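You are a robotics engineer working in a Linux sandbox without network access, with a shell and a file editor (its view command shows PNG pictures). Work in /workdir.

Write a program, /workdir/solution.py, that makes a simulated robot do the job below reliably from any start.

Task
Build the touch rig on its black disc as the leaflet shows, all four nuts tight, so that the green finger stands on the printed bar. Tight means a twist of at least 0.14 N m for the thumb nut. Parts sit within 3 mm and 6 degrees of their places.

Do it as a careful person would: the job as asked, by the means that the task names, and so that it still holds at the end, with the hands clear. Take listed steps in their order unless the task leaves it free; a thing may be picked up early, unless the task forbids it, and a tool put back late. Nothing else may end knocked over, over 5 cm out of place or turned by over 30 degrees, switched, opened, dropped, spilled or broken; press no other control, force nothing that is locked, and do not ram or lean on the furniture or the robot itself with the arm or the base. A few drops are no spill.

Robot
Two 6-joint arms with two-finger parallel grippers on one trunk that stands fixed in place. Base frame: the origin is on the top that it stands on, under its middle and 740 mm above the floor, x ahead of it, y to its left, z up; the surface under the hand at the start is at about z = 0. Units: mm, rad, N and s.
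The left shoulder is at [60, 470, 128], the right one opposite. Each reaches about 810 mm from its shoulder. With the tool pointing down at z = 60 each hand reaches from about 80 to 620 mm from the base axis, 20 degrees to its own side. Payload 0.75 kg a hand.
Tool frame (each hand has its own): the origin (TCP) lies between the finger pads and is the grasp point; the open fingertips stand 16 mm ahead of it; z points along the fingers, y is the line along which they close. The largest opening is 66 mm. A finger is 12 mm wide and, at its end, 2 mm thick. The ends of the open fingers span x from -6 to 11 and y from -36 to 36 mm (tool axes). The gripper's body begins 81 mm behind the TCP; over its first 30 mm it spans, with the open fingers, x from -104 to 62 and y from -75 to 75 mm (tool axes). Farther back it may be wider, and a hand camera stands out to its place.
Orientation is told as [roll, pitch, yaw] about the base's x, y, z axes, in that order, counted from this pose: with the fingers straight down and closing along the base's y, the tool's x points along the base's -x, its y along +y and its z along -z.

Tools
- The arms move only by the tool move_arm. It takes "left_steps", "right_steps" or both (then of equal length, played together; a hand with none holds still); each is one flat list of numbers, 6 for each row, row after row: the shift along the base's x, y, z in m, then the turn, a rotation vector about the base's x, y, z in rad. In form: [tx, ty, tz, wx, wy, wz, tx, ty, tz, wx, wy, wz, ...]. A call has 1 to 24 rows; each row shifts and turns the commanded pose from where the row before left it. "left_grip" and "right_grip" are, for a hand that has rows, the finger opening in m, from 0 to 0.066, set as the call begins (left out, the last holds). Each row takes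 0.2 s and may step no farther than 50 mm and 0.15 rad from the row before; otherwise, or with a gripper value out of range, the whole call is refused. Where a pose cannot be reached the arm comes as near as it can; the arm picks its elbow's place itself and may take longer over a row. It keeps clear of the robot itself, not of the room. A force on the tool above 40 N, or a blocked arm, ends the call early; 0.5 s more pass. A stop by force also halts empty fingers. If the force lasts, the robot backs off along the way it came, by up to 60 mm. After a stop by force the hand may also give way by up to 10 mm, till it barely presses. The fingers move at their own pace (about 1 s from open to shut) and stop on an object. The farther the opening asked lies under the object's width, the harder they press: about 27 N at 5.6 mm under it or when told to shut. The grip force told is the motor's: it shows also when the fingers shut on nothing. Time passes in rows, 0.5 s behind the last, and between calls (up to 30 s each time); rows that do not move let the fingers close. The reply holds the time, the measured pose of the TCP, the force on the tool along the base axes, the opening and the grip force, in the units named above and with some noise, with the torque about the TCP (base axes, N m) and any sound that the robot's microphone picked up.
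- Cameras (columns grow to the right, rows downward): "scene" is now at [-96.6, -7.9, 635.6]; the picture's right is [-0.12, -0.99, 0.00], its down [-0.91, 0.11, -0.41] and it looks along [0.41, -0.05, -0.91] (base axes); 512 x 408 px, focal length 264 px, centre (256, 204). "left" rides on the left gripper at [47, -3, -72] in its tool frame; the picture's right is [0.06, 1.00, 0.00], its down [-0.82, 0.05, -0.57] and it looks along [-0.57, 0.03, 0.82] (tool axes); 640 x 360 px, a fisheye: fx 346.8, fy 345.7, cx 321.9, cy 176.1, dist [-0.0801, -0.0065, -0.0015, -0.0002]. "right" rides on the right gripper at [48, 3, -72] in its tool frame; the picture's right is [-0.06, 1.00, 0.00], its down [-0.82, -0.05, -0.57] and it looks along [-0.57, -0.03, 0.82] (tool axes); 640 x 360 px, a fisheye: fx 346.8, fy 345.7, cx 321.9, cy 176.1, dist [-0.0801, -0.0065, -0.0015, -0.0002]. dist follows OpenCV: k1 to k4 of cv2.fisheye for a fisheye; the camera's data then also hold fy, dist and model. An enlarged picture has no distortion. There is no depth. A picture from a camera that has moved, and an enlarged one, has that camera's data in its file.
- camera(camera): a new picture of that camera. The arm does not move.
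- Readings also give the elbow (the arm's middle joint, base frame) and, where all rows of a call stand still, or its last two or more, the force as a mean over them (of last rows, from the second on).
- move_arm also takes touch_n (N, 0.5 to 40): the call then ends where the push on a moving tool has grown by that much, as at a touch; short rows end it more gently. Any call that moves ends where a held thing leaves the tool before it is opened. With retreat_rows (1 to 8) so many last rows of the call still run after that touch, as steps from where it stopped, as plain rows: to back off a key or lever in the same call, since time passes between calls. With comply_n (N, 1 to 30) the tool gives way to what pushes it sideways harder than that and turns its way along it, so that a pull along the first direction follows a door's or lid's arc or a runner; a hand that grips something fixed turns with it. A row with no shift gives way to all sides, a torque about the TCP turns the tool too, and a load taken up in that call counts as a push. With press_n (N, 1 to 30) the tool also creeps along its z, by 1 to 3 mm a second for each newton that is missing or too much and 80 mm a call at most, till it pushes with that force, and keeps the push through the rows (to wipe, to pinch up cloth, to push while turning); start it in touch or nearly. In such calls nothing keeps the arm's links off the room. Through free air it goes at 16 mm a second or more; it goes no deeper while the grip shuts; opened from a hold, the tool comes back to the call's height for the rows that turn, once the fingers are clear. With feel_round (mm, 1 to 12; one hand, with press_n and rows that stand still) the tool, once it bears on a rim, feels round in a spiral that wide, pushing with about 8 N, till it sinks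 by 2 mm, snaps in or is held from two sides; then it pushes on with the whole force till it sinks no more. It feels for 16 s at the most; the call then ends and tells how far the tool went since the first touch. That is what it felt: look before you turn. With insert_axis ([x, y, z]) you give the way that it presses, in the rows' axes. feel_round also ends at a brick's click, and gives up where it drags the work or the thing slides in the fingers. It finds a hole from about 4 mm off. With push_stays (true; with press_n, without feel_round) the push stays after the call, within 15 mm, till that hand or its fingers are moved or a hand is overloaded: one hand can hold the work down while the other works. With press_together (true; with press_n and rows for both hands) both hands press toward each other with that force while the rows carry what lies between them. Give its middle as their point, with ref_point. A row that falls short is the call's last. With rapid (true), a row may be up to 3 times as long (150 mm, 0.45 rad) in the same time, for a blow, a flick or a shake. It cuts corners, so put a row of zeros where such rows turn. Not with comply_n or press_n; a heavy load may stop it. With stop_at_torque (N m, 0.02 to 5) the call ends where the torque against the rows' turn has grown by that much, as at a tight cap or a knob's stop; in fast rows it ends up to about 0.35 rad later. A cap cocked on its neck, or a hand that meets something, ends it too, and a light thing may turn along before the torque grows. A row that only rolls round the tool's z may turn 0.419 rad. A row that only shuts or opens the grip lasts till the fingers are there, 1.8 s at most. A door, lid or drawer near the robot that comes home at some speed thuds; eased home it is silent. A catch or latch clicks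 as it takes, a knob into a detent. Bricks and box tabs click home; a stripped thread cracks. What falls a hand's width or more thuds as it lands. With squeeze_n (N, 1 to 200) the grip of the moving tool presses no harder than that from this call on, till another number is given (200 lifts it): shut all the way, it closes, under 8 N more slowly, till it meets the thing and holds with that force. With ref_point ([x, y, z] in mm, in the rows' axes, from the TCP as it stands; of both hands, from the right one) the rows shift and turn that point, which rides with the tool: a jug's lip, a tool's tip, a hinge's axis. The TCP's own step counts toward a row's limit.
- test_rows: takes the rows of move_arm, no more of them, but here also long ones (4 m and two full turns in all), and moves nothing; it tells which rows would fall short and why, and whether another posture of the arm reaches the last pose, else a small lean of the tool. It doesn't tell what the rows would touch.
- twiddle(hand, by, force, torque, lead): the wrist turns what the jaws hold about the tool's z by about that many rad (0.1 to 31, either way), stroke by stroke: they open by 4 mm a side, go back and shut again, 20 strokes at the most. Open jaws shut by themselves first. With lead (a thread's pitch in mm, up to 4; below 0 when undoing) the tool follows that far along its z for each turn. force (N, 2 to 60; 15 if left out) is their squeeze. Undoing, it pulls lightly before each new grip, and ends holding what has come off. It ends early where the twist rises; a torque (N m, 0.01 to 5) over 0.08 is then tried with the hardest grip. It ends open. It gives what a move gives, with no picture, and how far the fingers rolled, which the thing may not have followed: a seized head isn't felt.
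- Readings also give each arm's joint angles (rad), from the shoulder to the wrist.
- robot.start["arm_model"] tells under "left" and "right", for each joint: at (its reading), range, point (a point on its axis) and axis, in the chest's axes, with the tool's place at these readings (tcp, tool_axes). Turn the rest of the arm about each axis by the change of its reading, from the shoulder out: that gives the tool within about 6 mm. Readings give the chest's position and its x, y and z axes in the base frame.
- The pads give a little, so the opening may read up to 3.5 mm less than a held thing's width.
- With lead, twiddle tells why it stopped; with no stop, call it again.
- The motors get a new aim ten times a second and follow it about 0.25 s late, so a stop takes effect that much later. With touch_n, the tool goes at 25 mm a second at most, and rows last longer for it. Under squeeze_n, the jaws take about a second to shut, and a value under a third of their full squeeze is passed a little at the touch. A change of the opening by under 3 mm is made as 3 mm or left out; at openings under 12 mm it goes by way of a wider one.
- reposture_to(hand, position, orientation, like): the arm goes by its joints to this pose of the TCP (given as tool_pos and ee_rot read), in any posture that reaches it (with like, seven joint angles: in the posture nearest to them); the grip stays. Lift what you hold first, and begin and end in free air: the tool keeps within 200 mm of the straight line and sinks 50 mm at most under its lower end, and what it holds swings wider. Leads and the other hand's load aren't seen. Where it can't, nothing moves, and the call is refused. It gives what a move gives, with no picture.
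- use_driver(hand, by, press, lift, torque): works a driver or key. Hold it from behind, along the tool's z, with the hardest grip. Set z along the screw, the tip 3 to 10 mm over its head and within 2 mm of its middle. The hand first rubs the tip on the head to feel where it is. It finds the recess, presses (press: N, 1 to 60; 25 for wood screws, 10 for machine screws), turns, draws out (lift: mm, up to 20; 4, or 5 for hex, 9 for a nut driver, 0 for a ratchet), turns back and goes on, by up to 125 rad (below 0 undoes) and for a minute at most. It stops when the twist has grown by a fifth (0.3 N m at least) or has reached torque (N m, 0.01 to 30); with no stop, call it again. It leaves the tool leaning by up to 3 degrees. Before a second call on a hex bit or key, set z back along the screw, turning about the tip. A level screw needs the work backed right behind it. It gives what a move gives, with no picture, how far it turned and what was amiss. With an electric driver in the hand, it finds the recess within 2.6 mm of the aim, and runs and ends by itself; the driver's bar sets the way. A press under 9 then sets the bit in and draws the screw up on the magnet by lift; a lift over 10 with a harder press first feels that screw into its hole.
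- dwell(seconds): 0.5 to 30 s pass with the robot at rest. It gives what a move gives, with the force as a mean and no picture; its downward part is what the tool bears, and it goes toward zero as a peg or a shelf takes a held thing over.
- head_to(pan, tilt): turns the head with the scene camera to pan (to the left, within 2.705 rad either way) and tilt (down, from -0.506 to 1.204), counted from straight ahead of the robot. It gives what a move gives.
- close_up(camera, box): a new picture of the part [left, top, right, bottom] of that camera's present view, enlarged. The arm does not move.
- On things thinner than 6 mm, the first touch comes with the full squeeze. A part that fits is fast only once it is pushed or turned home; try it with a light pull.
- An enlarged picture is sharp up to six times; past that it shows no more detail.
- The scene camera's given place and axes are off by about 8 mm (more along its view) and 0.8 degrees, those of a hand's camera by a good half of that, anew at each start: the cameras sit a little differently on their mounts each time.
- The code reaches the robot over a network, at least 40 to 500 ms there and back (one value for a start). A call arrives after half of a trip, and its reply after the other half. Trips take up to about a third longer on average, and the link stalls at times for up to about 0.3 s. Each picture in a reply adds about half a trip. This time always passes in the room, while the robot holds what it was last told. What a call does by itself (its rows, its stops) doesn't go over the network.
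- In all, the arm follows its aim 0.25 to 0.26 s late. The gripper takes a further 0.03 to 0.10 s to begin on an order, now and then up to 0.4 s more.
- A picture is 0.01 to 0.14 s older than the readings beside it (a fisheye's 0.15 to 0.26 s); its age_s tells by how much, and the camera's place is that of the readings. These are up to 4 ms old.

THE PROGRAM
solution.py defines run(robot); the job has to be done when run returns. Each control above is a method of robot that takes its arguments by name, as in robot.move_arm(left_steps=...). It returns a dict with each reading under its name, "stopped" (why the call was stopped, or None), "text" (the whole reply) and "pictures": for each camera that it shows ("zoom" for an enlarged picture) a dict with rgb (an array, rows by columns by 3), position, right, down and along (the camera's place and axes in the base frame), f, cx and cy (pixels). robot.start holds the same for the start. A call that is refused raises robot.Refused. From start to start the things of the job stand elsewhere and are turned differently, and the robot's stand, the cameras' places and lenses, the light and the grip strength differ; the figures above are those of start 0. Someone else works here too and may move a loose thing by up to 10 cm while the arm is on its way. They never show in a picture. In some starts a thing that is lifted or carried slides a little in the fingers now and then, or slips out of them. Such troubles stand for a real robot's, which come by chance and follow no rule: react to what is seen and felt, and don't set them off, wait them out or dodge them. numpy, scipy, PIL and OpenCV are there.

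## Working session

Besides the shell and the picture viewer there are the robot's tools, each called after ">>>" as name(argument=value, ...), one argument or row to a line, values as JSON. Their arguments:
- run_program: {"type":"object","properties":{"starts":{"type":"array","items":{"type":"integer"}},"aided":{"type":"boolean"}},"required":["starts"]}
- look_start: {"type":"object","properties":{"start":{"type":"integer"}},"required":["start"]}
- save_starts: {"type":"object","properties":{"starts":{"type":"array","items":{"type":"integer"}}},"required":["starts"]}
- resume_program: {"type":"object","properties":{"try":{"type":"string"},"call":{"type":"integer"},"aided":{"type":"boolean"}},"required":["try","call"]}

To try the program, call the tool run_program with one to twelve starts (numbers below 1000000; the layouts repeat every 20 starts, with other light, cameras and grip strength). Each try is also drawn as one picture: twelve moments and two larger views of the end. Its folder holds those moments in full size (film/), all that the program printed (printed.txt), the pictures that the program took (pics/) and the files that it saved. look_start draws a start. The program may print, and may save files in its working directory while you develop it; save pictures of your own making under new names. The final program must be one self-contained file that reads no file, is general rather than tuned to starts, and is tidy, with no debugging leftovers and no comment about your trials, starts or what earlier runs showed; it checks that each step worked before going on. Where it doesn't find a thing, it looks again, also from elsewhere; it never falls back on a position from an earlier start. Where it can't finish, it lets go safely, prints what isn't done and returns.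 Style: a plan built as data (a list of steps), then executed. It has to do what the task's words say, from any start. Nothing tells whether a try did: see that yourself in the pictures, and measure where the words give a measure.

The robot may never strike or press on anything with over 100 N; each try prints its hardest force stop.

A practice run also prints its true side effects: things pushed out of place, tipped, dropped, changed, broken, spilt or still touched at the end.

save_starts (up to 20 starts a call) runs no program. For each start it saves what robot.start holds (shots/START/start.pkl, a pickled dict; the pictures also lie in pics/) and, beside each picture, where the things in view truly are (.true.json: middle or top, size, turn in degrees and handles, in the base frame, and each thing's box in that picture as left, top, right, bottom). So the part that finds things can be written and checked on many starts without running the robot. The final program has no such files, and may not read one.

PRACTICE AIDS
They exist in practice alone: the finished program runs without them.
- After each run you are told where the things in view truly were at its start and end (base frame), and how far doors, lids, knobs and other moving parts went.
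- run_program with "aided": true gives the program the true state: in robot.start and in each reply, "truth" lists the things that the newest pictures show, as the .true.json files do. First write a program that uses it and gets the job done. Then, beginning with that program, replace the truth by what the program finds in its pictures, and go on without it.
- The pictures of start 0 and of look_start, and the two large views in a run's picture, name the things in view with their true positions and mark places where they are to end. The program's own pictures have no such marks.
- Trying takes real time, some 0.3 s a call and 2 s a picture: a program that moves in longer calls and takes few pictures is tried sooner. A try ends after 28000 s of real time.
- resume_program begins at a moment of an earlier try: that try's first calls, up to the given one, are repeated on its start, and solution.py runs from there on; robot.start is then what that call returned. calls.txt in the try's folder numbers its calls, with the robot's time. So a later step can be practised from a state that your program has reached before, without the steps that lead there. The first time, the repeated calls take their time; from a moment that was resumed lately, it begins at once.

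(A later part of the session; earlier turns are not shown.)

```bash
cd /workdir && cat src/h_steps.py src/i_plan.py
```

```text
# ---------------------------------------------------------------- setting parts in

PITCH, STROKE, TIGHT = 1.0, 2.7, 0.23


def seat_pose(bench, arm, place):
    """The tool's pose that brings the held part to a place, turned as suits the hand."""
    part, kind = arm.held, KINDS[arm.held.kind]
    spare = wrapped(yaw_of(place @ inv(part.pose)) - yaw_of(bench.stations['disc']) - arm.held_yaw)
    part.pose = part.pose @ at(yaw=spare - wrapped(spare, kind.period * DEG) if kind.period else spare)
    return place @ inv(part.pose)


def place_of(bench, step):
    return (bench.stations[step.on] if step.on in BASES else bench.pose_of(bench.part(step.on))) @ step.place


class Seating:
    """The way of a held part down to its place."""

    def __init__(self, bench, arm, step):
        self.bench, self.arm, self.step = bench, arm, step
        self.part, self.kind = bench.part(step.kind, step.number), KINDS[step.kind]

    def goal(self, height):
        return seat_pose(self.bench, self.arm, place_of(self.bench, self.step) @ at(z=height))

    @property
    def miss(self):
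        return gap(self.bench.pose_of(self.part), place_of(self.bench, self.step))

    @property
    def height(self):
        return self.miss[2]

    def look(self):
        bench, arm = self.bench, self.arm
        loose = bench.part(self.step.on) if self.step.on in ('printed bar', 'finger arm') else None
        view = bench.look(arm, 'disc', but=loose if self.step.on == 'finger arm' else None)
        if loose and not bench.find_standing(view, loose):
            raise Trouble(f'the {loose.kind} has moved')
        if not bench.find_held(view, arm, self.part):
            raise Trouble(f'the {self.part.kind} is not seen in the fingers')
        note('seen', d=self.miss[:3], r=self.miss[3:] / DEG, F=arm.force)

    def approach(self):
        travel(self.bench, self.arm, self.goal(self.kind.depth + 24))
        self.look()
        self.arm.sink(self.goal(self.kind.depth + 9), self.part.pose[:3, 3], 1.5, 3)

    def align(self, gate):
        """Brings the part exactly over its place, a little above the gate's height."""
        askew = (0.35 if self.kind.period == 180 else 1.2) * DEG
        for allowed in (0.7, 0.9, 1.2, 1.6, 2.2):
            self.look()
            off = self.arm.sink(self.goal(gate + 2.5), self.part.pose[:3, 3], 0.4, askew=askew)
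            note('aligned', d=self.miss[:3], r=self.miss[3:] / DEG, F=self.arm.force)
            if off < allowed:
                return
            self.rise(gate)
        raise Trouble(f'the hand does not come to rest over the place of the {self.part.kind}')

    def rise(self, gate):
        self.arm.lift(14, self.goal(gate))
        self.arm.move(self.goal(min(self.height - 3, gate + 9)), pace=6)

    def push(self, down_to=0.0):
        """Lowers the part until it is there or blocked."""
        stalls = 0
        while self.height > down_to + 1.2 and stalls < (1 if self.arm.force[2] > 11 else 3):
            before = self.height
            if stalls:
                self.arm.press(3)
            else:
                self.arm.nudge(self.goal(max(before - 6, down_to - 0.5)), self.part.pose[:3, 3], 0.6, pressing=True)
            stalls = stalls + 1 if before - self.height < 1.5 else 0
            note('push', d=self.miss[:3], r=self.miss[3:] / DEG, F=self.arm.force)

    def bear(self, **options):
        """Presses the part down with an even force."""
        self.arm.play_rows(np.zeros(18), press_n=6, insert_axis=[0, 0, -1], **options)
        self.arm.aim = self.arm.joints
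        note('felt' if options else 'bore')
        self.look()

    def release(self, rise=0):
        """Lets go, and looks whether the part has come to its place or is up to so much higher."""
        let_go(self.bench, self.arm, place_of(self.bench, self.step))
        if tilt_of(self.arm.tool @ DOWN) > 33 * DEG:
            travel(self.bench, self.arm, at(*moved(self.arm.tool, TIPS * UP) + 24 * UP, self.arm.handed) @ DOWN)
        seen = self.bench.find_standing(self.bench.look(self.arm, 'disc', but=self.part), self.part, rise=rise)
        note('PLACED ' + self.part.kind, d=self.miss[:3], r=self.miss[3:] / DEG, seen=seen)
        if not seen:
            raise Trouble(f'the {self.part.kind} is not seen at its place')


def fetch(bench, arm, step):
    seating = Seating(bench, arm, step)
    if arm.held is None and seating.part.stray:
        retrieve(bench, arm, seating.part, place_of(bench, step))
    elif arm.held is None:
        overview(bench, arm, seating.part.tray)
        pick(bench, arm, seating.part, place_of(bench, step))
    seating.approach()
    return seating


# ---------------------------------------------------------------- the steps

def plug(bench, arm, step):
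    """Puts a part onto a peg or into a hole, feeling for the fit where it is blocked."""
    seating = fetch(bench, arm, step)
    gate = depth = seating.kind.depth
    for trial in range(6):
        home = max(2.6, depth * (0.22 + 0.06 * trial))
        seating.align(gate)
        seating.push()
        seating.look()
        if home < seating.height < depth - 2.5:
            seating.bear()
        if seating.height > home and norm(seating.miss[:2]) < 1.8 and trial % 2 == 0:
            seating.bear(feel_round=2)
            if home < seating.height < gate - 2:
                seating.push()
                seating.look()
        if seating.height < home:
            break
        gate = min(seating.height, depth)
        seating.rise(gate)
    else:
        raise Trouble(f'the {step.kind} does not go in')
    seating.release(rise=6)
    if seating.height > 2.6:
        raise Trouble(f'the {step.kind} sits too high')


def lay(bench, arm, step):
    """Lays a part down loosely."""
    seating = fetch(bench, arm, step)
    seating.align(-0.5)
    seating.release()


def lower_finger(bench, arm, step):
    """Lowers the finger through its guide, lightly held, and stands it upright on the bar."""
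    seating = fetch(bench, arm, step)
    gate = seating.kind.depth
    arm.grip(0, squeeze=2)
    for _ in range(4):
        seating.align(gate)
        guide = moved(bench.part(step.on).pose, (-33, 0, 10))
        seating.push(8)
        seating.look()
        if seating.height < 14:
            break
        seating.rise(gate)
    else:
        raise Trouble('the finger does not go through its guide')
    seating.step = step._replace(on='disc', place=at(guide[0] - 0.4, 0, BAR_TOP))
    arm.sink(seating.goal(3), seating.part.pose[:3, 3], 0.5)
    seating.push(-0.3)
    note('righted', d=seating.miss[:3], r=seating.miss[3:] / DEG, F=arm.force, guide=guide)
    seating.release(rise=6)


def stir_bar(bench, arm):
    """Moves the bar in small circles on its plate, so that hanging pins find their holes."""
    bar, plate = bench.part('printed bar'), bench.part('upper plate')
    take_hold(bench, arm, bar, arm.handed * 90 * DEG)
    middle = seat_pose(bench, arm, bench.pose_of(plate) @ at(z=6))
    arm.relax()
    arm.nudge(raised(middle, arm.tool[2, 3] - middle[2, 3]), bar.pose[:3, 3])
    angle = np.linspace(0, 6 * np.pi, 25)
    spiral = 2.0 * np.sin(angle / 6)[:, None] * np.c_[np.cos(angle), np.sin(angle)]
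    arm.play_rows(np.c_[np.diff(spiral, axis=0) / 1000, np.zeros((24, 4))])
    note('stirred', d=gap(bench.pose_of(bar), bench.pose_of(plate))[:3], F=arm.force)
    let_go(bench, arm, bench.pose_of(plate) @ at(z=6))
    locate(bench, arm, bar)


def drop_pin(bench, arm, step):
    """Starts a pin in its hole and lets it slide home: a push on it would tip the loose stack."""
    seating = fetch(bench, arm, step)
    gate, pin = seating.kind.depth, seating.part
    arm.grip(0, squeeze=1)
    for _ in range(4):
        seating.align(gate)
        seating.push(gate - 3.5)
        seating.look()
        if seating.height < gate - 2:
            break
        seating.rise(gate)
    else:
        raise Trouble('the pin does not go in')
    seating.release(rise=10)
    for _ in range(3):
        if seating.height < 1.8:
            bench.pinned[step.kind, step.number] = step.place
            if step.number:
                bench.pinned['upper plate', 0] = at(z=-6)
            return
        watch = arm.tool
        stir_bar(bench, arm)
        travel(bench, arm, watch)
        bench.put(pin, place_of(bench, step))
        bench.find_standing(bench.look(arm, 'disc', but=pin), pin, rise=10)
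        note('PIN', d=seating.miss[:3])
    raise Trouble('the pin does not slide home')


def tighten(bench, arm, step):
    """Runs a nut down in whole turns of the wrist, then slowly on to well over the twist asked."""
    nut = bench.part(step.kind, step.number)

    def grasp():
        middle = bench.pose_of(nut)[:3, 3]
        return at(*middle[:2], 33.5 + 0.3 * (middle[2] - 28) + TIPS, yaw_of(arm.tool)) @ DOWN

    def turn_left():
        view = bench.look(arm, 'disc', but=nut)
        pose, support = bench.match(view, nut, lattice(0.5, 0.5, 0.5, 2), [0], [0.3, 0.3, 1.5, LEVEL, LEVEL, LEVEL])
        if support < 0.5:
            raise Trouble('the nut is not seen on its stud')
        height = pose[2, 3] - step.place[2, 3]
        nut.pose = raised(step.place, height)
        note('nut', up=height, miss=arm.miss(grasp(), TIPS * UP), tilt=gap(grasp(), arm.tool)[3:5] / DEG)
        return height / PITCH * 2 * np.pi

    def approach():
        travel(bench, arm, raised(grasp(), 36), 28)
        arm.roll(0.3 - arm.wound)
        arm.true_spindle(-3)
        bench.look(arm, 'disc', but=nut)
        arm.sink(raised(grasp(), 15), TIPS * UP, 1.5, 3)
        arm.sink(raised(grasp(), 1), TIPS * UP, 0.8)
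        arm.relax()

    def centre(within):
        for _ in range(4):
            miss = arm.miss(grasp(), TIPS * UP)
            if norm(miss[:2]) < within and abs(miss[2]) < within + 0.8:
                break
            arm.nudge(grasp(), TIPS * UP, 0.8)
            if abs(miss[2]) > 1.5:
                arm.relax()

    firm, stopped = 0, True
    for _ in range(22):
        if stopped:
            approach()
        left = turn_left()
        centre(1)
        arm.grip(0)
        gripped = arm.tool
        stopped = left > 1 and not firm and arm.roll(min(left - 0.8, STROKE - arm.wound), stop_at_torque=0.15)['stopped']
        while not stopped and firm < 3 and arm.wound < STROKE - 0.1:
            stopped = arm.roll(0.15 if arm.twist > 0.12 else 0.25 if firm else 0.4, still=2)['stopped']
            slipping = norm(arm.miss(gripped, TIPS * UP)[:2]) > 2
            firm += arm.twist > (0.15 if slipping else TIGHT)
            note('twist', t=arm.twist, w=arm.opening, miss=arm.miss(gripped, TIPS * UP), firm=firm)
            if slipping:
                break
        note('stroke', w=arm.opening, miss=arm.miss(grasp(), TIPS * UP), stopped=stopped)
        arm.grip(28)
        if firm == 3 and turn_left() < 2.4 * np.pi:
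            arm.lift(32)
            arm.roll(-arm.wound)
            return
        firm %= 3
        if stopped:
            arm.lift(32)
        elif arm.wound > STROKE - 1:
            centre(2)
            arm.roll((-STROKE - arm.wound) / 2)
            arm.true_spindle(-STROKE - arm.wound)
    raise Trouble('the nut does not get tight')


def draw_out(bench, arm, step):
    """Takes the finger arm, by the end wall of its square hole, from beside the shoulder to where it can be gripped."""
    part = bench.part(step.kind)

    def pinch(aside, height, pose=None):
        wall = (bench.pose_of(part) if pose is None else pose) @ at(43, aside, part.height + height, 90 * DEG)
        return leaning(wall, -22 * DEG) @ at(-PAD, 0, -TIPS)

    for _ in range(4):
        if arm.reaches(*route(bench, arm, at(y=-10) @ grasp_pose(part, bench.pose_of(part), 0))):
            return
        travel(bench, arm, pinch(30, 45), 26)
        locate(bench, arm, part)
        arm.move(pinch(8, 22), opening=13)
        aside = next((aside for aside in (0, 1.5, 3) if arm.reaches(pinch(aside, 8), pinch(aside, -5))), None)
        if aside is None:
            raise Trouble(f'the {part.kind} is out of reach')
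        locate(bench, arm, part)
        arm.sink(pinch(aside + 2, 7), TIPS * UP, 1.5, 3)
        arm.sink(pinch(aside, aside - 3), TIPS * UP, 1.0, 0.7)
        note('pinch', aside=aside, miss=arm.miss(pinch(aside, -3), TIPS * UP), F=arm.force)
        arm.grip(0)
        note('pinch', w=arm.opening)
        end = place_of(bench, step)
        if arm.opening > 2:
            arm.move(pinch(aside + 2, 3), pinch(38, 3), pinch(-42, 3, end), pinch(aside, 3, end), pace=8)
            arm.sink(pinch(aside, aside - 2, end), TIPS * UP, 5)
            bench.put(part, end)
        note('pinch', w=arm.opening)
        arm.grip(13)
        arm.move(arm.tool @ at(z=-45), pace=8)
        bench.lose(part)
        seek(bench, arm, part, end)
    raise Trouble(f'the {part.kind} does not come out')


# ---------------------------------------------------------------- the plan

Step = namedtuple('Step', 'action kind number hand on place')

PLAN = (
    [Step(plug, 'spacer', i, 'left', 'disc', at(*stud, 10)) for i, stud in enumerate(STUDS)]
    + [Step(plug, 'lower plate', 0, 'left', 'disc', at(z=22))]
    + [Step(plug, 'thumb nut', i, 'left', 'disc', at(*stud, 34)) for i, stud in enumerate(STUDS)]
    + [Step(tighten, 'thumb nut', i, 'left' if y > 0 else 'right', 'disc', at(x, y, 28)) for i, (x, y) in enumerate(STUDS)]
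    + [Step(plug, 'load cell', 0, 'left', 'lower plate', at(z=-4)),
       Step(plug, 'upper plate', 0, 'right', 'load cell', at(z=28)),
       Step(lay, 'printed bar', 0, 'right', 'upper plate', at(z=6))]
    + [Step(drop_pin, 'locating pin', i, 'right', 'printed bar', at(*hole, -5.5)) for i, hole in enumerate(PIN_HOLES)]
    + [Step(plug, 'collared post', 0, 'right', 'disc', at(66, 0, 10)),
       Step(draw_out, 'finger arm', 0, 'right', 'tray B', at(82, -30, 7)),
       Step(plug, 'finger arm', 0, 'right', 'collared post', at(-33, 0, 93)),
       Step(lower_finger, 'test finger', 0, 'right', 'finger arm', at(-33, 0, -19))]
)


def get_ready(bench):
    """Finds the disc and the trays, parks the hands and lets their cameras find the fingers."""
    view = View(bench.robot.start['pictures']['scene'])
    unseen = [station for station in REGIONS if not bench.survey(view, station)]
    for arm in (bench.arms['right'], bench.arms['left']):
        arm.move(at(220, arm.tool[1, 3], 220) @ DOWN, PARKED[arm.side])
        for opening in (66, 45, 25):
            arm.grip(opening)
            if arm.find_fingers(NEAR_BOX):
                break
    for station in unseen:
        survey_anew(bench, station)


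def regroup(bench, arm, step):
    """After trouble, finds out whether the hand still holds its part, lifts it clear and doubts all places."""
    part = bench.part(step.kind, step.number)
    bench.known -= {(arm.side, station) for station in bench.stations}
    if arm.held is part:
        arm.grip(0)
        arm.setbacks += 1
    elif arm.held:
        let_go(bench, arm, bench.pose_of(arm.held))
    if arm.held is None or arm.opening < 3:
        arm.held = None
        arm.grip(arm.opening + 10)
        if step.action is not tighten:
            note('LOST ' + part.kind)
            bench.lose(part)
    arm.lift(np.clip(220 - arm.tool[2, 3], 5, 55))


def attempt(bench, arm, step):
    """Takes a step up from what is seen: a lost part is sought first, and may turn out to be in its place."""
    part = bench.part(step.kind, step.number)
    park(bench, but=arm)
    if arm.held and arm.setbacks > 1:
        lay_off(bench, arm)
    if part.owner is None:
        for station in ('disc', part.tray):
            with suppress(Trouble):
                overview(bench, arm, station)
        seek(bench, arm, part, place_of(bench, step))
        if part.alike(bench.pose_of(part), place_of(bench, step), 3):
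            part.stray = False
            return bench.put(part, place_of(bench, step))
    overview(bench, arm, 'disc')
    step.action(bench, arm, step)


def do_step(bench, step):
    """Does one step, and takes it up again after trouble."""
    arm = bench.arms[step.hand]
    for _ in range(9):
        try:
            return attempt(bench, arm, step)
        except (Trouble, bench.robot.Refused) as trouble:
            print(f'{step.kind}: {trouble}')
            note(f'TROUBLE {trouble}')
        with suppress(Trouble, bench.robot.Refused):
            regroup(bench, arm, step)
    raise Trouble(f'the {step.kind} could not be fitted')


def run(robot):
    bench, to_do = Bench(robot), list(PLAN)
    try:
        get_ready(bench)
        while to_do:
            do_step(bench, to_do[0])
            del to_do[0]
    except (Trouble, robot.Refused) as trouble:
        print(f'Stopped: {trouble}.')
    for arm in bench.arms.values():
        if arm.held:
            with suppress(Trouble, robot.Refused):
                lay_off(bench, arm)
    with suppress(Trouble, robot.Refused):
        park(bench)
    undone = ', '.join(f'{step.action.__name__} ({step.kind} {step.number + 1})' for step in to_do)
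    print(f'Not done: {undone}.' if to_do else 'The rig is built.')
```

```bash
cd /workdir && cat src/e_bench.py
```

```text
# ---------------------------------------------------------------- the bench

NEAR_BOX, WIDE_BOX = [150, 0, 490, 200], [110, 0, 530, 260]
REGIONS = {'disc': (200, 0, 140, 200), 'tray A': (180, 250, 150, 150), 'tray B': (90, -240, 150, 150)}
SLOTS = {'left': np.arange(0, 6), 'right': np.arange(6, 12),
         'disc': np.arange(12, 15), 'tray A': np.arange(15, 18), 'tray B': np.arange(18, 21)}
LEVEL = 1e-4
SEARCHES = [(lattice((1, 1, 2), 5, 5, 4), [0], 1, 1),
            (lattice((1, 1, 2), 6, 6, 4), np.arange(-4, 5) * DEG, 0.7, 2),
            (lattice((2, 2, 5), 36, 36, 25), np.arange(-8, 9, 2) * DEG, 2.5, 4)]
Fit = namedtuple('Fit', 'support rings motion doubt')


class Part:
    """One part of the kit. Its pose counts from its owner: a station, the hand that holds it, or None if lost."""

    def __init__(self, kind, owner, pose):
        self.kind, self.owner, self.pose = kind, owner, pose
        self.tray, self.home, self.stray = owner, pose, False
        self.model = SHAPES[kind]
        self.height = max(piece[4] for piece in self.model)
        self.middle = self.height / 2 * UP
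        self.size = max(self.height / 2, *(max(piece[5:]) for piece in self.model))

    def lowest(self, pose):
        return surface_points([(self.model, pose)])[:, 2].min()

    def alike(self, pose, other, within):
        """Whether two poses of the part come to the same."""
        offset, period = inv(other) @ pose, KINDS[self.kind].period * DEG
        turned = max(tilt_of(offset), abs(wrapped(yaw_of(offset), period)) if period else 0)
        return norm(moved(offset, self.middle) - self.middle) < within and turned < 0.03 + 0.5 * within / self.size


class Bench:
    """What is known of the things on the table, and of how far the arms' readings are off."""

    def __init__(self, robot):
        self.robot = robot
        self.arms = {side: Arm(robot, side) for side in ('left', 'right')}
        self.parts = [Part(kind, tray, pose) for kind, (tray, poses) in HOMES.items() for pose in poses]
        self.stations, self.known, self.pinned = {}, set(), {}
        self.chance = np.random.default_rng(0)
        self.doubt = np.diag(np.r_[[2.5 * DEG] * 12, [12, 12, 2 * DEG] * 3] ** 2)

    def part(self, kind, number=0):
        return [part for part in self.parts if part.kind == kind][number]

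    def frame_of(self, owner):
        return self.arms[owner].tool if owner in self.arms else self.stations.get(owner, np.eye(4))

    def pose_of(self, part):
        return self.frame_of(part.owner) @ part.pose

    def put(self, part, pose, owner=None):
        part.owner = owner or part.owner
        part.pose = inv(self.frame_of(part.owner)) @ pose

    def lose(self, part):
        part.owner, part.pose, part.stray = None, self.pose_of(part), True

    def nearest_station(self, point):
        return min(self.stations, key=lambda name: norm(self.middle_of(name) - point))

    def middle_of(self, station):
        return moved(self.stations[station], (*BASES[station][0][1:3], 0))

    def obstacles(self, but=None):
        bodies = [body for station in self.stations for body in self.bodies(station, but=but)]
        return bodies + [(PEGS, self.frame_of('tray A'))]

    def bodies(self, owner, pose=None, but=None):
        pose = self.frame_of(owner) if pose is None else pose
        parts = [(part.model, pose @ part.pose) for part in self.parts if part.owner == owner and part is not but]
        return parts + ([(BASES[owner], pose)] if owner in BASES else [])

    def everything(self, but=None):
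        return [body for owner in (*self.stations, *self.arms) for body in self.bodies(owner, but=but)]

    def survey(self, view, station):
        """Seeks a station in a picture of the scene camera."""
        def outline(pose, pixels=2, border=3):
            return view.outline(self.bodies(station, pose), pixels=pixels, border=border)

        x, y, *reaches = REGIONS[station]
        found = []
        for motion in view.search(outline(at(x, y), 4, -99), np.array([x, y, 0]), lattice(5, *reaches, 0),
                                  np.arange(-24, 25, 4) * DEG, slack=6, count=3):
            pose = motion @ at(x, y)
            yaws = np.arange(-6, 7, 1.5) * DEG * (4 if station == 'disc' else 1)
            pose = view.search(outline(pose), pose[:3, 3], lattice((2, 2, 6), 10, 10, 18), yaws, slack=3)[0] @ pose
            pose = view.fit(outline(pose), pose[:3, 3], [8, 8, 8, 0.01, 0.01, 0.05], 3)[0] @ pose
            found.append((view.support(outline(pose), 1), pose))
        support, pose = max(found, key=lambda entry: entry[0])
        note('survey ' + station, view, outline(pose), support=support, at=pose[:3, 3], yaw=yaw_of(pose) / DEG)
        if support > 0.5:
            self.stations[station] = at(*pose[:2, 3], 0, yaw_of(pose))
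            self.unsettle(station)
        return support > 0.5

    def unsettle(self, station):
        self.doubt[SLOTS[station], SLOTS[station]] += np.array([8, 8, 2 * DEG]) ** 2

    def look(self, arm, station, box=NEAR_BOX, but=None, needed=True):
        """Takes a picture and finds where the hand is in relation to a station."""
        view = arm.picture(box)
        expected, pivot = view.pose, arm.tool[:3, 3]
        bodies, held = self.bodies(station, but=but), self.bodies(arm.side)
        if but is not None:
            held = held + [(but.model, self.pose_of(but))]

        def refined(motion):
            for reach in (14, 5):
                view.pose = inv(motion) @ expected
                marks = view.ring_marks(self.stations[station], bodies + held, reach / 4) if station == 'disc' else None
                start = np.r_[moved(motion, pivot) - pivot, turn_vector(motion)]
                change, doubt = view.fit(view.outline(bodies, held), pivot, spread, reach, start, marks)
                motion = motion @ change
            view.pose = inv(motion) @ expected
            rings = (np.linalg.norm(view.project(marks[0]) - marks[1], axis=1) < 1.5).sum() if marks else 0
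            return Fit(view.support(view.outline(bodies, held), 2), rings, motion, doubt)

        if (station != 'disc' or not needed) and len(view.outline(bodies, held)[0]) < (25 if needed else 60):
            return view
        self.age(arm)
        rates = self.rates(arm, station)
        spread = 2 * np.sqrt(np.diag(rates @ self.doubt @ rates.T))
        fits = []
        for shifts, yaws, slack, count in SEARCHES[2 * (spread[0] > 12):]:
            view.pose = expected
            fits += [refined(motion) for motion in
                     view.search(view.outline(bodies, held, pixels=14), pivot, shifts, yaws, slack, count)]
            fit = max(fits, key=lambda fit: fit.support + 0.04 * min(fit.rings, 6) + 0.08 * (fit is fits[0]))
            if fit.support > (0.5 if fit.rings > 4 else 0.85 if station == 'disc' and count == 1 else 0.65):
                break
            spread = np.maximum(spread, [20, 20, 0, 0, 0, 0.1])
        view.pose = inv(fit.motion) @ expected
        if fit.rings > 2 and fit.support < 0.85:
            self.follow(view, but)
            bodies = self.bodies(station, but=but)
            fit = refined(fit.motion)
        note('look ' + station, view, view.outline(bodies, held), support=fit.support, n=len(fits), rings=fit.rings,
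             d=pivot - moved(fit.motion, pivot), r=-turn_vector(fit.motion) / DEG)
        if fit.support < 0.5 and needed:
            raise Trouble(f'the {station} is not where it was')
        if fit.support < 0.65 and not needed:
            view.pose = expected
            return view
        if (arm.side, station) in self.known and norm((moved(fit.motion, pivot) - pivot)[:2]) > 6:
            self.unsettle(station)
        self.learn(arm, station, inv(fit.motion) @ arm.tool, 4 * fit.doubt)
        view.pose = arm.tool @ arm.mount
        return view

    def follow(self, view, but):
        """Finds anew those parts of the rig that have shifted within their play."""
        for part in self.parts:
            if part.owner == 'disc' and part is not but:
                outline = view.outline([(part.model, self.pose_of(part))], self.everything(but=part))
                if len(outline[0]) > 30 and view.support(outline, 2) < 0.65:
                    self.find_standing(view, part, reach=2.5, least=0.8)

    def age(self, arm):
        """The farther a hand has gone since it last looked, the less its correction is trusted."""
        way = gap(arm.tool, arm.seen_from)
        shift, turned = norm(way[:3]), norm(way[3:])
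        drift = np.repeat([0.5 + 0.005 * shift + turned, 0.003 + 3e-5 * shift + 0.008 * turned], 3)
        rates = arm.forward(arm.joints + arm.offsets)[1] / drift[:, None]
        self.doubt[np.ix_(SLOTS[arm.side], SLOTS[arm.side])] += np.linalg.inv(rates.T @ rates + np.eye(6) / 0.06 ** 2)
        self.doubt[SLOTS['disc'], SLOTS['disc']] += np.array([0.3, 0.3, 0.004]) ** 2

    def rates(self, arm, station):
        """How the tool's pose, as seen from a station, changes with all that is estimated."""
        rates = np.zeros((6, len(self.doubt)))
        tool, rates[:, SLOTS[arm.side]] = arm.forward(arm.joints + arm.offsets)
        swing = np.r_[np.cross(UP, tool[:3, 3] - self.stations[station][:3, 3]), UP]
        rates[:, SLOTS[station]] = -np.c_[np.eye(6)[:, :2], swing]
        return rates

    def learn(self, arm, station, tool, doubt):
        """Shares a seen error out among the joints' offsets and the stations' poses (a Kalman step)."""
        seen = inv(self.stations[station]) @ tool
        applied = np.zeros(len(self.doubt))
        for _ in range(3):
            rates = self.rates(arm, station)
            gain = self.doubt @ rates.T @ np.linalg.inv(rates @ self.doubt @ rates.T + doubt)
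            change = gain @ (gap(self.stations[station] @ seen, arm.tool) + rates @ applied) - applied
            applied += change
            for side, each in self.arms.items():
                each.offsets = each.offsets + change[SLOTS[side]]
            for name, pose in self.stations.items():
                x, y, yaw = change[SLOTS[name]]
                self.stations[name] = at(x, y) @ pose @ at(yaw=yaw)
        self.doubt -= gain @ rates @ self.doubt
        self.doubt = (self.doubt + self.doubt.T) / 2
        arm.seen_from = arm.tool

    def match(self, view, part, shifts, yaws, spread, axes=np.eye(4), pivot=None, slack=0.6):
        """The pose near its expected one at which a part fits a picture best, and how well it does.

        Shifts and spread count along the given axes.
        """
        world, back = view.pose, inv(axes)
        view.pose, pose = back @ world, back @ self.pose_of(part)
        others = [(model, back @ place) for model, place in self.everything(but=part)]
        pivot = pose[:3, 3] if pivot is None else pivot

        def outline(motion):
            return view.outline([(part.model, motion @ pose)], others, pixels=4)

        def refined(motion):
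            for reach in (6, 3):
                start = np.r_[moved(motion, pivot) - pivot, turn_vector(motion)]
                motion = view.fit(outline(motion), moved(motion, pivot), spread, reach, start)[0] @ motion
            return view.support(outline(motion), 2), motion

        starts = view.search(outline(np.eye(4)), pivot, shifts, yaws, slack, count=2) + [np.eye(4)]
        support, motion = refined(starts[0])
        for start in starts[1:]:
            if support < 0.85:
                support, motion = max((support, motion), refined(start), key=lambda fit: fit[0])
        note('match ' + part.kind, view, outline(motion), support=support, d=moved(motion, pivot) - pivot, r=turn_vector(motion) / DEG)
        view.pose = world
        return axes @ motion @ pose, support

    def find_standing(self, view, part, reach=3, rise=0, least=0.5):
        """Finds a part near where it is expected to stand, and up to so much higher."""
        kind = KINDS[part.kind]
        yaws = np.arange(-6, 7) * DEG if kind.period else [0]
        shifts = lattice((0.5, 0.5, 1), reach, reach, rise / 2) + int(rise / 2) * UP
        sideways = 0.4 if kind.wobble or rise else 3
        spread = [sideways, sideways, 0.05 + rise, kind.wobble + LEVEL, kind.wobble + LEVEL, 0.1 if kind.period else LEVEL]
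        if part.kind == 'finger arm' and part.owner == 'disc':
            shifts, spread = lattice((0.5, 0.5, 1), 4, 3, 4), [3, 3, 2, 0.02, 0.05, 0.05]
        if part.stray:
            shifts, spread = lattice((0.7, 0.7, 2), 6, 6, 4), [3, 3, 1.5, 0.03, 0.03, 0.05]
        pose, support = self.match(view, part, shifts, yaws, spread)
        if support < 0.75 and part.kind == 'printed bar':
            pose, support = self.match(view, part, lattice(0.7, 10, 10, 0), yaws, [10, 10, *spread[2:]])
        if support > least:
            self.put(part, pose)
            for key, place in self.pinned.items() if part.kind == 'printed bar' else ():
                self.put(self.part(*key), pose @ place)
        return support > least

    def find_held(self, view, arm, part, fresh=False):
        """Finds the part in the fingers, where it may have slid since the last look."""
        pivot = (TIPS - 3) * UP
        spin = 0.02 if KINDS[part.kind].period else LEVEL
        pose, support = self.match(view, part, lattice(0.5, 2, 1.5, 0), [0], [1, 1, 0.3, 0.005, 0.02, spin], arm.tool, pivot)
        shift = norm(moved(inv(arm.tool) @ pose @ inv(part.pose), pivot) - pivot)
        if support < 0.6 or (not fresh and (shift > 0.5 or support < 0.85)):
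            slid = self.match(view, part, lattice(0.5, 4, 1, 7) + 2 * UP, [0], [1, 0.5, 4, 0.01, 0.1, spin], arm.tool, pivot)
            if slid[1] > support + (-0.03 if shift > 0.5 else 0.06):
                pose, support = slid
        if support > 0.5:
            self.put(part, pose)
        return support > 0.5

    def home_in(self, view, part, pose, reach):
        """Finds a part that lies in any way, from a rough pose. Gives its merit, its support and its pose."""
        others = [body for body in self.everything(but=part) if norm((body[1] - pose)[:2, 3]) < part.size + 150]
        for scale in np.geomspace(reach, 0.7, 5):
            middle = moved(pose, part.middle)
            outline = view.outline([(part.model, pose)], others if scale < 1 else (), pixels=6)
            if len(outline[0]) < 10:
                return 0, 0, pose
            changes = self.chance.normal(size=(900, 7)) * scale * self.chance.uniform(size=(900, 1))
            changes = np.c_[changes[:, :3] + changes[:, 6:] * (middle - view.pose[:3, 3]) / 60,
                            changes[:, 3:6] * [2, 2, 1] / (part.size + 10)]
            pose = about(middle, changes[view.scores(outline, middle, changes, 0.6 * scale).argmax()]) @ pose
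        for pixels in (5, 3):
            outline = view.outline([(part.model, pose)], others, pixels=3)
            pose = view.fit(outline, moved(pose, part.middle), [4, 4, 4, 0.1, 0.1, 0.1], pixels)[0] @ pose
        outline = view.outline([(part.model, pose)], others, pixels=3)
        support = view.support(outline)
        return (support - 0.5) * np.sqrt(len(outline[0])), support, pose

    def sightings(self, view, part, around, radius, guesses, least):
        """The poses in which a stray part may lie around a point, the likeliest first."""
        kind, step = KINDS[part.kind], 0.9 + part.size / 28
        tiles = lattice(36 * step, *[radius + 18 * step] * 2, 0) + around
        tiles = tiles[view.shows(tiles, -40 * step) & (np.linalg.norm(tiles - around, axis=1) < radius + 20 * step)]
        rough = []
        for tile in tiles:
            shifts = lattice(step, 18 * step, 18 * step, 0)
            shifts[:, 2] = self.floor(tile + shifts, part) - tile[2]
            shifts = shifts[np.linalg.norm((tile + shifts - around)[:, :2], axis=1) < radius]
            for tilt in np.array(kind.rests) * DEG if len(shifts) else ():
                rest = frame(turn([*tilt, 0])) @ at(*-part.middle)
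                rest = raised(rest, -surface_points([(part.model, rest)])[:, 2].min())
                period = kind.period * DEG if kind.period == 180 or abs(rest[2, 2]) > 0.99 else 2 * np.pi
                for yaw in np.arange(0, period + 1e-6, 2.4 * step / part.size):
                    pose = at(*tile, yaw) @ rest
                    outline = view.outline([(part.model, pose)], pixels=7, border=-300)
                    if len(outline[0]) > 10:
                        shift = view.search(outline, tile, shifts, slack=step)[0][:3, 3]
                        score = view.scores(outline, tile, np.r_[shift, 0, 0, 0][None], step)[0]
                        rough.append(((score - 0.25) * len(outline[0]) ** 0.3, at(*shift) @ pose))
        rough = [pose for _, pose in sorted(rough, key=lambda entry: -entry[0])[:20]]
        rough += [pose for pose in guesses if norm((moved(pose, part.middle) - around)[:2]) < radius + 10]
        found = sorted((self.home_in(view, part, pose, 1.7 * step) for pose in rough), key=lambda entry: -entry[0])
        note('match stray', view, view.outline([(part.model, e[2]) for e in found[:1]], self.everything(but=part), pixels=3), best=[(float(round(e[0], 1)), round(e[1], 2), moved(e[2], part.middle).round().tolist(), round(tilt_of(e[2]) / DEG)) for e in found[:2]])
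        taken, poses = [moved(self.pose_of(other), other.middle) for other in self.parts if other is not part], []
        for _, support, pose in found:
            middle = moved(pose, [part.middle])
            free = middle[0, 2] > self.floor(middle, part)[0] - 3 and np.linalg.norm(taken - middle, axis=1).min() > 8
            if support > least and free and not any(part.alike(pose, other, 5) for other in poses):
                poses.append(pose)
        return poses

    def floor(self, points, but):
        """The height of the broad surface under each point."""
        level = np.zeros(len(points))
        for model, pose in self.everything(but=but):
            _, x, y, _, top, half_x, half_y = model[0]
            if min(half_x, half_y) > 20:
                offset = np.abs(moved(inv(pose), points)[:, :2] - [x, y]) / [half_x, half_y]
                over = np.linalg.norm(offset, 2 if model[0][0] == 'rod' else np.inf, axis=1) < 1
                level = np.maximum(level, over * moved(pose, top * UP)[2])
        return level
```

```bash
cd /workdir && cat src/g_strays.py src/b_models.py src/a_geometry.py
```

```text
# ---------------------------------------------------------------- parts that have fallen or been moved

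def has_room(bench, part, tool, points, margin):
    """Whether points of the tool keep clear of the table, of the leaflet beyond the disc and of all but the part."""
    points, behind = moved(tool, points), moved(tool, -1e3 * UP)
    ahead = max(((points - back * tool[:3, 2]) @ [1, 0, -0.36]).max() for back in (0, 60))
    limit = max(bench.middle_of('disc')[0] + 125, 320, moved(bench.pose_of(part), KINDS[part.kind].tips * UP)[0] + 40)
    if points[:, 2].min() < margin or ahead > limit:
        return False
    return not any(hidden_by(model, moved(inv(pose), points), moved(inv(pose), behind), margin).any()
                   for model, pose in bench.obstacles(part))


def reached(bench, arm, choices):
    """Of choices, each (cost, tool pose, ...), those that the arm gets to, the easiest first."""
    costs = [choice[0] + arm.strain(choice[1]) + bench.chance.uniform(0, 0.05) for choice in choices]
    for index in np.argsort(costs)[:40]:
        if costs[index] < np.inf and arm.reaches(*route(bench, arm, choices[index][1])):
            yield choices[index][1:]


def out_of_sight(bench, part, camera, point):
    """Whether something stands between a camera and a point."""
    eye = camera[:3, 3]
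    point = point + 25 * (eye - point) / norm(eye - point)
    return any(hidden_by(model, moved(inv(pose), [point]), moved(inv(pose), eye), 5)[0]
               for model, pose in bench.obstacles(part))


def glance(bench, arm, part, spot, distance, swing):
    """A picture of a spot from above, blind to all known things; None if the hand does not get there."""
    bearing = np.arctan2(*(spot - arm.points[0])[1::-1]) + swing
    choices = []
    for extra, lean, yaw in itertools.product((0, 35, 80), (0, 0.35, 0.7), np.arange(-3, 4) / 2):
        tool = leaning(at(*spot, bearing + yaw), lean) @ at(0.4 * (distance + extra) - 47, 0, 72 - distance - extra)
        if has_room(bench, part, tool, hand_points(0, 66), 12):
            choices.append((extra / 50 + lean + abs(yaw) / 3 + out_of_sight(bench, part, tool @ arm.mount, spot), tool))
    for tool, in reached(bench, arm, choices):
        travel(bench, arm, tool, 66)
        return bench.look(arm, bench.nearest_station(spot), WIDE_BOX, needed=False).without(bench.everything(but=part))


def examine(bench, arm, part, rough, guesses):
    """Looks from two sides at what seems to be the part, and gives the pose that both views agree on, if any."""
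    middle, views, poses = moved(rough, part.middle), [], []
    for swing in bench.chance.uniform(0.6, 1.2, 2) * [-1, 1]:
        view = glance(bench, arm, part, middle, 110 + 1.5 * part.size, swing)
        seen = view and bench.sightings(view, part, middle, 14, [rough, *guesses, *poses], 0.62)[:4]
        if not seen:
            return None
        views, poses = views + [view], poses + seen
    best, found = 2.5, None
    for pose in poses:
        merits, supports, fits = zip(*(bench.home_in(view, part, pose, 2.5) for view in views))
        note('agree', merits=np.array(merits), supports=np.array(supports), d=gap(*fits)[:3], r=gap(*fits)[3:] / DEG, tilt=tilt_of(pose) / DEG)
        if min(supports) > 0.62 and sum(merits) > best and part.alike(*fits, 7 + part.size / 12):
            best, found = sum(merits), fits[np.argmax(merits)]
    return found


def seek(bench, arm, part, place):
    """Looks for a lost part: where it was last, then farther and farther off."""
    home = bench.stations[part.tray] @ part.home
    guesses = [part.pose, home] + [raised(place, height) for height in np.arange(0, KINDS[part.kind].depth + 1, 6)]
    last, examined = moved(part.pose, part.middle) * [1, 1, 0], []
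    spots = lattice(110, 110, 220, 0) + [170, 130 * np.sign(arm.points[0, 1]), 0]
    for spot in [last, last, *sorted(spots, key=lambda spot: norm(spot - last))]:
        view = glance(bench, arm, part, spot, 235, bench.chance.uniform(-1, 1))
        for rough in bench.sightings(view, part, spot, 105, guesses, 0.55)[:4] if view else ():
            middle = moved(rough, part.middle)
            examined.append(middle)
            again = np.linalg.norm(np.subtract(examined, middle), axis=1) < 14
            pose = examine(bench, arm, part, rough, guesses) if again.sum() < 3 else None
            if pose is None:
                continue
            home = bench.stations[part.tray] @ part.home
            part.stray = not part.alike(pose, home, 3)
            if part.stray:
                bench.put(part, settled(bench, part, pose), bench.nearest_station(middle))
            else:
                bench.put(part, home, part.tray)
            note('FOUND', at=moved(bench.pose_of(part), part.middle), tilt=tilt_of(bench.pose_of(part)) / DEG, stray=part.stray, true=truth_of(part.kind, middle))
            return
    raise Trouble(f'the {part.kind} is not found')


def settled(bench, part, pose):
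    """A seen pose, made exactly upright and put exactly on the surface where it nearly is."""
    if part.kind == 'spacer' and tilt_of(pose) > 135 * DEG:
        pose = pose @ at(z=part.height) @ DOWN
    if tilt_of(pose) < 2 / part.size:
        pose = about(moved(pose, part.middle), np.r_[0, 0, 0, np.cross(pose[:3, 2], UP)]) @ pose
    sunk = bench.floor(moved(pose, part.middle)[None], part)[0] - part.lowest(pose)
    return raised(pose, sunk) if abs(sunk) < 3 else pose


def grasps(bench, arm, part, pose):
    """The ways in which the hand has room to grip a part that lies so; those along its axis cost least."""
    kind = KINDS[part.kind]
    yaws = np.add.outer(kind.yaws, (0, 180)).ravel() * DEG
    if 30 in kind.yaws:
        yaws = np.arctan2(pose[2, 1], pose[2, 0]) + np.arange(0, 360, 30) * DEG
    points = hand_points(kind.width, min(kind.width + 10, 66))
    for yaw, lean in itertools.product(yaws, np.arange(-37.5, 46, 7.5) * DEG):
        for height in np.arange(0, 8, 1.5):
            tool = grasp_pose(part, pose, yaw, lean, height)
            if tilt_of(tool @ DOWN) < 48 * DEG and has_room(bench, part, tool, points, 1):
                cramped = not has_room(bench, part, raised(tool, 3), points, 3.5)
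                cost = 1.5 * tilt_of(inv(pose) @ tool @ DOWN) + 0.3 * tilt_of(tool @ DOWN) + abs(tool[2, 1])
                blind = out_of_sight(bench, part, tool @ arm.mount, moved(tool, TIPS * UP))
                yield cost + 0.025 * height ** 2 + 0.3 * (cramped + blind), tool, (yaw, lean, height)
                break


def yaw_at_place(bench, arm, part, grip, place):
    """The hand's yaw for setting a part in that it grips so; None if there is none."""
    kind = KINDS[part.kind]
    if tilt_of(grip @ DOWN) < kind.slant * DEG:
        tools = [place @ at(z=3, yaw=yaw * DEG) @ grip for yaw in range(0, 360, kind.period or 15)]
        points = hand_points(kind.width, min(kind.width + 12, 66))
        choices = [(arm.strain(raised(tool, kind.depth + 20)), tool) for tool in tools if has_room(bench, part, tool, points, 3)]
        for tool, in reached(bench, arm, choices):
            return yaw_of(tool) - yaw_of(bench.stations['disc'])


def free_spots(bench, arm, part):
    """Flat spots on the arm's side, the roomiest first."""
    spots = lattice(15, 70, 165, 0) + [185, 125 * np.sign(arm.points[0, 1]), 0]
    spots[:, 2] = bench.floor(spots, part)
    edges = surface_points(bench.obstacles(part), 6)
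    room = np.minimum(np.linalg.norm(spots[:, None, :2] - edges[:, :2], axis=2).min(1), part.size + 30) * (spots[:, 2] < 12)
    room -= 0.03 * np.linalg.norm(spots - arm.tool[:3, 3], axis=1) + 0.1 * np.abs(spots[:, 0] - 190)
    for _ in range(6):
        spot = spots[room.argmax()]
        room[np.linalg.norm(spots - spot, axis=1) < 40] = -np.inf
        yield spot


def ways_to_lay(bench, arm, spot):
    """The ways to lay the held part down at a spot: on its foot, or on its side with room for a slanting grip."""
    part, kind = arm.held, KINDS[arm.held.kind]
    hand = hand_points(kind.width, min(kind.width + 12, 66))
    points = np.vstack([hand, surface_points([(part.model, part.pose)], 6)])
    leans = np.arange(-45, 56, 5) * DEG - wrapped(np.arctan2(part.pose[0, 2], -part.pose[2, 2]), 5 * DEG)
    for yaw, lean in itertools.product(np.arange(0, 360, 20) * DEG, leans):
        pose = leaning(at(yaw=yaw), lean) @ part.pose
        tilt = tilt_of(pose)
        if kind.rights * DEG < tilt and not 83 * DEG < tilt < 120 * DEG:
            continue
        lowest = moved(leaning(at(), lean), points)[:, 2].min()
        fall = (part.lowest(pose) - lowest) / 3
        pose = at(*spot - [*moved(pose, part.middle)[:2], lowest]) @ pose
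        tool = pose @ inv(part.pose)
        if not has_room(bench, part, raised(tool, 5), points, 3):
            continue
        if tilt <= kind.rights * DEG:
            yield tilt + 0.3 * abs(lean) + fall ** 2, tool
        else:
            regrip = grasp_pose(part, pose, np.arctan2(pose[2, 1], pose[2, 0]), 45 * DEG, 3)
            if has_room(bench, part, regrip, hand, 5):
                yield 2 + 3 * abs(tilt - 87 * DEG) + 3 * arm.strain(regrip) + fall ** 2, tool


def lay_off(bench, arm):
    """Lays the held part down at a free spot, so that it can be gripped in a better way."""
    part = arm.held
    for spot in free_spots(bench, arm, part):
        for tool, in reached(bench, arm, list(ways_to_lay(bench, arm, spot))):
            note('LAY OFF', spot=spot, tilt=tilt_of(tool @ part.pose) / DEG, lean=tilt_of(tool @ DOWN) / DEG)
            travel(bench, arm, raised(tool, 22))
            bench.look(arm, bench.nearest_station(spot), WIDE_BOX, needed=False)
            arm.sink(tool, TIPS * UP, 4)
            let_go(bench, arm, bench.pose_of(part))
            return bench.lose(part)
    raise Trouble(f'there is no room to lay the {part.kind} down')


def retrieve(bench, arm, part, place):
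    """Picks a stray part up. Where it cannot be set in as it is gripped, it is first laid down in a better way."""
    for _ in range(4):
        pose, chosen, yaw, slants = bench.pose_of(part), None, None, set()
        for tool, way in reached(bench, arm, list(grasps(bench, arm, part, pose))):
            chosen, slant = chosen or way, round(8 * pose[:3, 2] @ tool[:3, 0])
            if slant not in slants or KINDS[part.kind].period:
                slants.add(slant)
                yaw = yaw_at_place(bench, arm, part, inv(pose) @ tool, place)
            if yaw is not None or tilt_of(inv(pose) @ tool @ DOWN) > (KINDS[part.kind].slant + 10) * DEG:
                break
        if chosen is None:
            raise Trouble(f'the {part.kind} lies where it cannot be gripped')
        note('RETRIEVE', way=np.array(chosen if yaw is None else way) / [DEG, DEG, 1], yaw=yaw and yaw / DEG)
        take_hold(bench, arm, part, *chosen if yaw is None else way)
        arm.lift(20)
        if yaw is not None:
            arm.held_yaw = yaw
            return
        lay_off(bench, arm)
        seek(bench, arm, part, place)
    raise Trouble(f'the {part.kind} does not come to lie so that it can be used')


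# ---------------------------------------------------------------- the kit

SOLID = ('box', 'rod')


def box(half_x, half_y, foot, top, x=0, y=0):
    return ('box', x, y, foot, top, half_x, half_y)


def rod(radius, foot, top, x=0, y=0):
    return ('rod', x, y, foot, top, radius, radius)


def square(half, z, x=0, y=0):
    return ('square', x, y, z, z, half, half)


def ring(radius, z, x=0, y=0):
    return ('ring', x, y, z, z, radius, radius)


BAR_TOP = 80.5
STUDS = [(18, -40), (-18, -40), (18, 40), (-18, 40)]
PIN_HOLES = [(20, 52), (-20, -52), (-20, 52), (20, -52)]
PEG_ROWS = (-97, -51, -5, 41)
PIN_ROWS = (50, 12, -26, -64)
RINGS = np.array([[25.215 * i, 25.215 * j, 10] for i in range(-3, 4) for j in range(-3, 4)
                  if np.hypot(i, j) < 3.4])
PEGS = [rod(2.5, 7, 13.5, x, y) for x in (-124, -74) for y in PEG_ROWS]
RAILS = [box(24, 2.5, 7, 15, 0, y) for y in (-28, 28)]

BASES = {
    'disc': [rod(99.4, 0, 10), box(15, 15, 10, 34.8, 66), square(7.25, 34.8, 66)]
    + [rod(3, 23.6, 43.7, *stud) for stud in STUDS] + [ring(2, 45.3, *stud) for stud in STUDS],
    'tray A': [box(110, 100, 0, 7, -56.4, -28.3), box(11.2, 11.2, 7, 17.8, 0, -96)] + RAILS,
    'tray B': [box(109.7, 109.6, 0, 7, 58, -38), box(11.4, 11.4, 7, 30.6, 144, -122),
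               box(11.2, 11.2, 7, 32.8, 90, -110), square(7.35, 32.8, 90, -110)]
    + [box(6.9, 6.9, 7, 23.4, 146, y) for y in PIN_ROWS] + RAILS,
}
SHAPES = {
    'spacer': [rod(7.35, 0, 12), ring(3.55, 12)],
    'lower plate': [box(29, 60, 0, 6), square(6.8, 6)] + [ring(3.5, 6, *stud) for stud in STUDS],
    'thumb nut': [rod(9.86, 3, 13), ring(3.2, 13), rod(6.5, 0, 3)],
    'load cell': [box(6.5, 6.5, 0, 10), rod(13, 10, 27.7), box(5, 5, 27.7, 32.5), square(3.8, 33.5)],
    'upper plate': [box(29, 60, 0, 6), square(5.2, 6)] + [ring(2.9, 6, *hole) for hole in PIN_HOLES],
    'printed bar': [box(29, 60, 0, 10), box(6, 39.8, 10, 28.4)]
    + [ring(2.8, 10, *hole) for hole in PIN_HOLES],
    'locating pin': [rod(1, 0, 2.7), rod(2.5, 2.7, 16.4), rod(5.9, 16.4, 26.7)],
    'collared post': [box(7, 7, 0, 117.5), square(5.5, 119), box(12, 12, 87, 93)],
    'finger arm': [box(46, 12.5, 0, 19.7), square(7.2, 19.7, 33), ring(7.35, 19.7, -33)],
    'test finger': [rod(6.85, 7, 54), rod(9.95, 54, 64.5)],
}
HOMES = {
    'spacer': ('tray A', [at(-124, y, 7) for y in PEG_ROWS]),
    'lower plate': ('tray A', [at(0, 0, 15)]),
    'thumb nut': ('tray A', [at(-74, y, 7) for y in PEG_ROWS]),
    'load cell': ('tray A', [at(0, -96, 8)]),
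    'upper plate': ('tray B', [at(0, 0, 15)]),
    'printed bar': ('tray B', [at(80, 0, 7)]),
    'locating pin': ('tray B', [at(146, y, 8.5) for y in PIN_ROWS]),
    'collared post': ('tray B', [at(144, -122, 7)]),
    'finger arm': ('tray B', [at(8, -110, 7)]),
    'test finger': ('tray B', [at(90, -110, 7)]),
}

# width, tips, yaws: how wide a part is in the grip, at what height the fingertips end, the hand's turns.
# period: the turn after which it looks the same (0: round). lift, depth: how deep it sits in its tray and in the rig.
# wobble: its play in the tray. slant: how far the hand may lean from its axis. rights: the tilt from which it
# falls back on its foot. rests: its tilts about x and y when it has fallen. Angles but wobble are in degrees.
Kind = namedtuple('Kind', 'width tips yaws period lift depth wobble slant rights rests')
ANY, FLAT = (0, 30, 60, 90), ((0, 0), (22, 0), (-22, 0), (0, 28), (0, -28))
KINDS = {
    'spacer': Kind(15, 3, ANY, 0, 10, 35, 0, 32, 40, ((0, 0), (90, 0))),
    'lower plate': Kind(58, -4.5, (90,), 180, 8, 23, 0, 25, 15, FLAT),
    'thumb nut': Kind(20, 3, ANY, 0, 10, 11.5, 0, 32, 36, ((0, 0), (90, 0), (180, 0))),
    'load cell': Kind(26, 16, ANY, 90, 11, 10, 0, 25, 12, ((0, 0), (40, 0), (90, 0), (145, 0))),
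    'upper plate': Kind(58, -4.5, (90,), 180, 8, 5.5, 0, 25, 15, FLAT),
    'printed bar': Kind(12, 15, (90,), 180, 4, 0, 0, 25, 15, FLAT),
    'locating pin': Kind(12, 18.5, ANY, 0, 16, 15.5, 0.01, 53, 3, ((0, 0), (85, 0), (180, 0))),
    'collared post': Kind(14, 100, (0, 90), 90, 25, 25, 0.02, 53, 3, ((0, 0), (70, 0), (87, 0), (105, 0))),
    'finger arm': Kind(25, 5, (0,), 360, 4, 26, 0, 25, 15, ((0, 0), (0, 25), (0, -25))),
    'test finger': Kind(20, 55, ANY[::-1], 0, 27, 39.5, 0.03, 53, 0, ((0, 0), (87, 0), (180, 0))),
}

"""Builds the touch rig on its disc, part by part, as the leaflet shows.

Every thing is a small model of boxes and cylinders whose edges are fitted to the
pictures. Lengths are in mm, angles in rad, poses are 4 x 4 matrices.
"""
import copy
import itertools
from collections import namedtuple
from contextlib import suppress
from functools import lru_cache

import cv2
import numpy as np
from scipy.optimize import lsq_linear
from scipy.spatial.transform import Rotation

# ---------------------------------------------------------------- poses

DEG = np.pi / 180


def turn(vector):
    return cv2.Rodrigues(np.array(vector, float))[0]


def turn_vector(matrix):
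    return Rotation.from_matrix(matrix[:3, :3]).as_rotvec()


def frame(axes=np.eye(3), place=(0, 0, 0)):
    u, _, vt = np.linalg.svd(axes)
    pose = np.eye(4)
    pose[:3, :3], pose[:3, 3] = u @ vt, place
    return pose


def at(x=0.0, y=0.0, z=0.0, yaw=0.0):
    return frame(turn([0, 0, yaw]), (x, y, z))


def raised(pose, height):
    return at(z=height) @ pose


def inv(pose):
    return np.linalg.inv(pose)


def moved(pose, points):
    return np.asarray(points, float) @ pose[:3, :3].T + pose[:3, 3]


def about(pivot, change):
    """The motion that turns by change[3:] about the pivot and shifts by change[:3]."""
    axes = turn(change[3:])
    return frame(axes, pivot - axes @ pivot + change[:3])


def gap(goal, pose):
    """The shift and the turn that lead from the pose to the goal."""
    return np.r_[goal[:3, 3] - pose[:3, 3], turn_vector(goal[:3, :3] @ pose[:3, :3].T)]


def yaw_of(pose):
    return np.arctan2(-pose[0, 1], pose[1, 1])


def tilt_of(pose):
    return np.arccos(np.clip(pose[2, 2], -1, 1))


def wrapped(angle, period=2 * np.pi):
    return (angle + period / 2) % period - period / 2


def norm(vector):
    return float(np.linalg.norm(vector))
```

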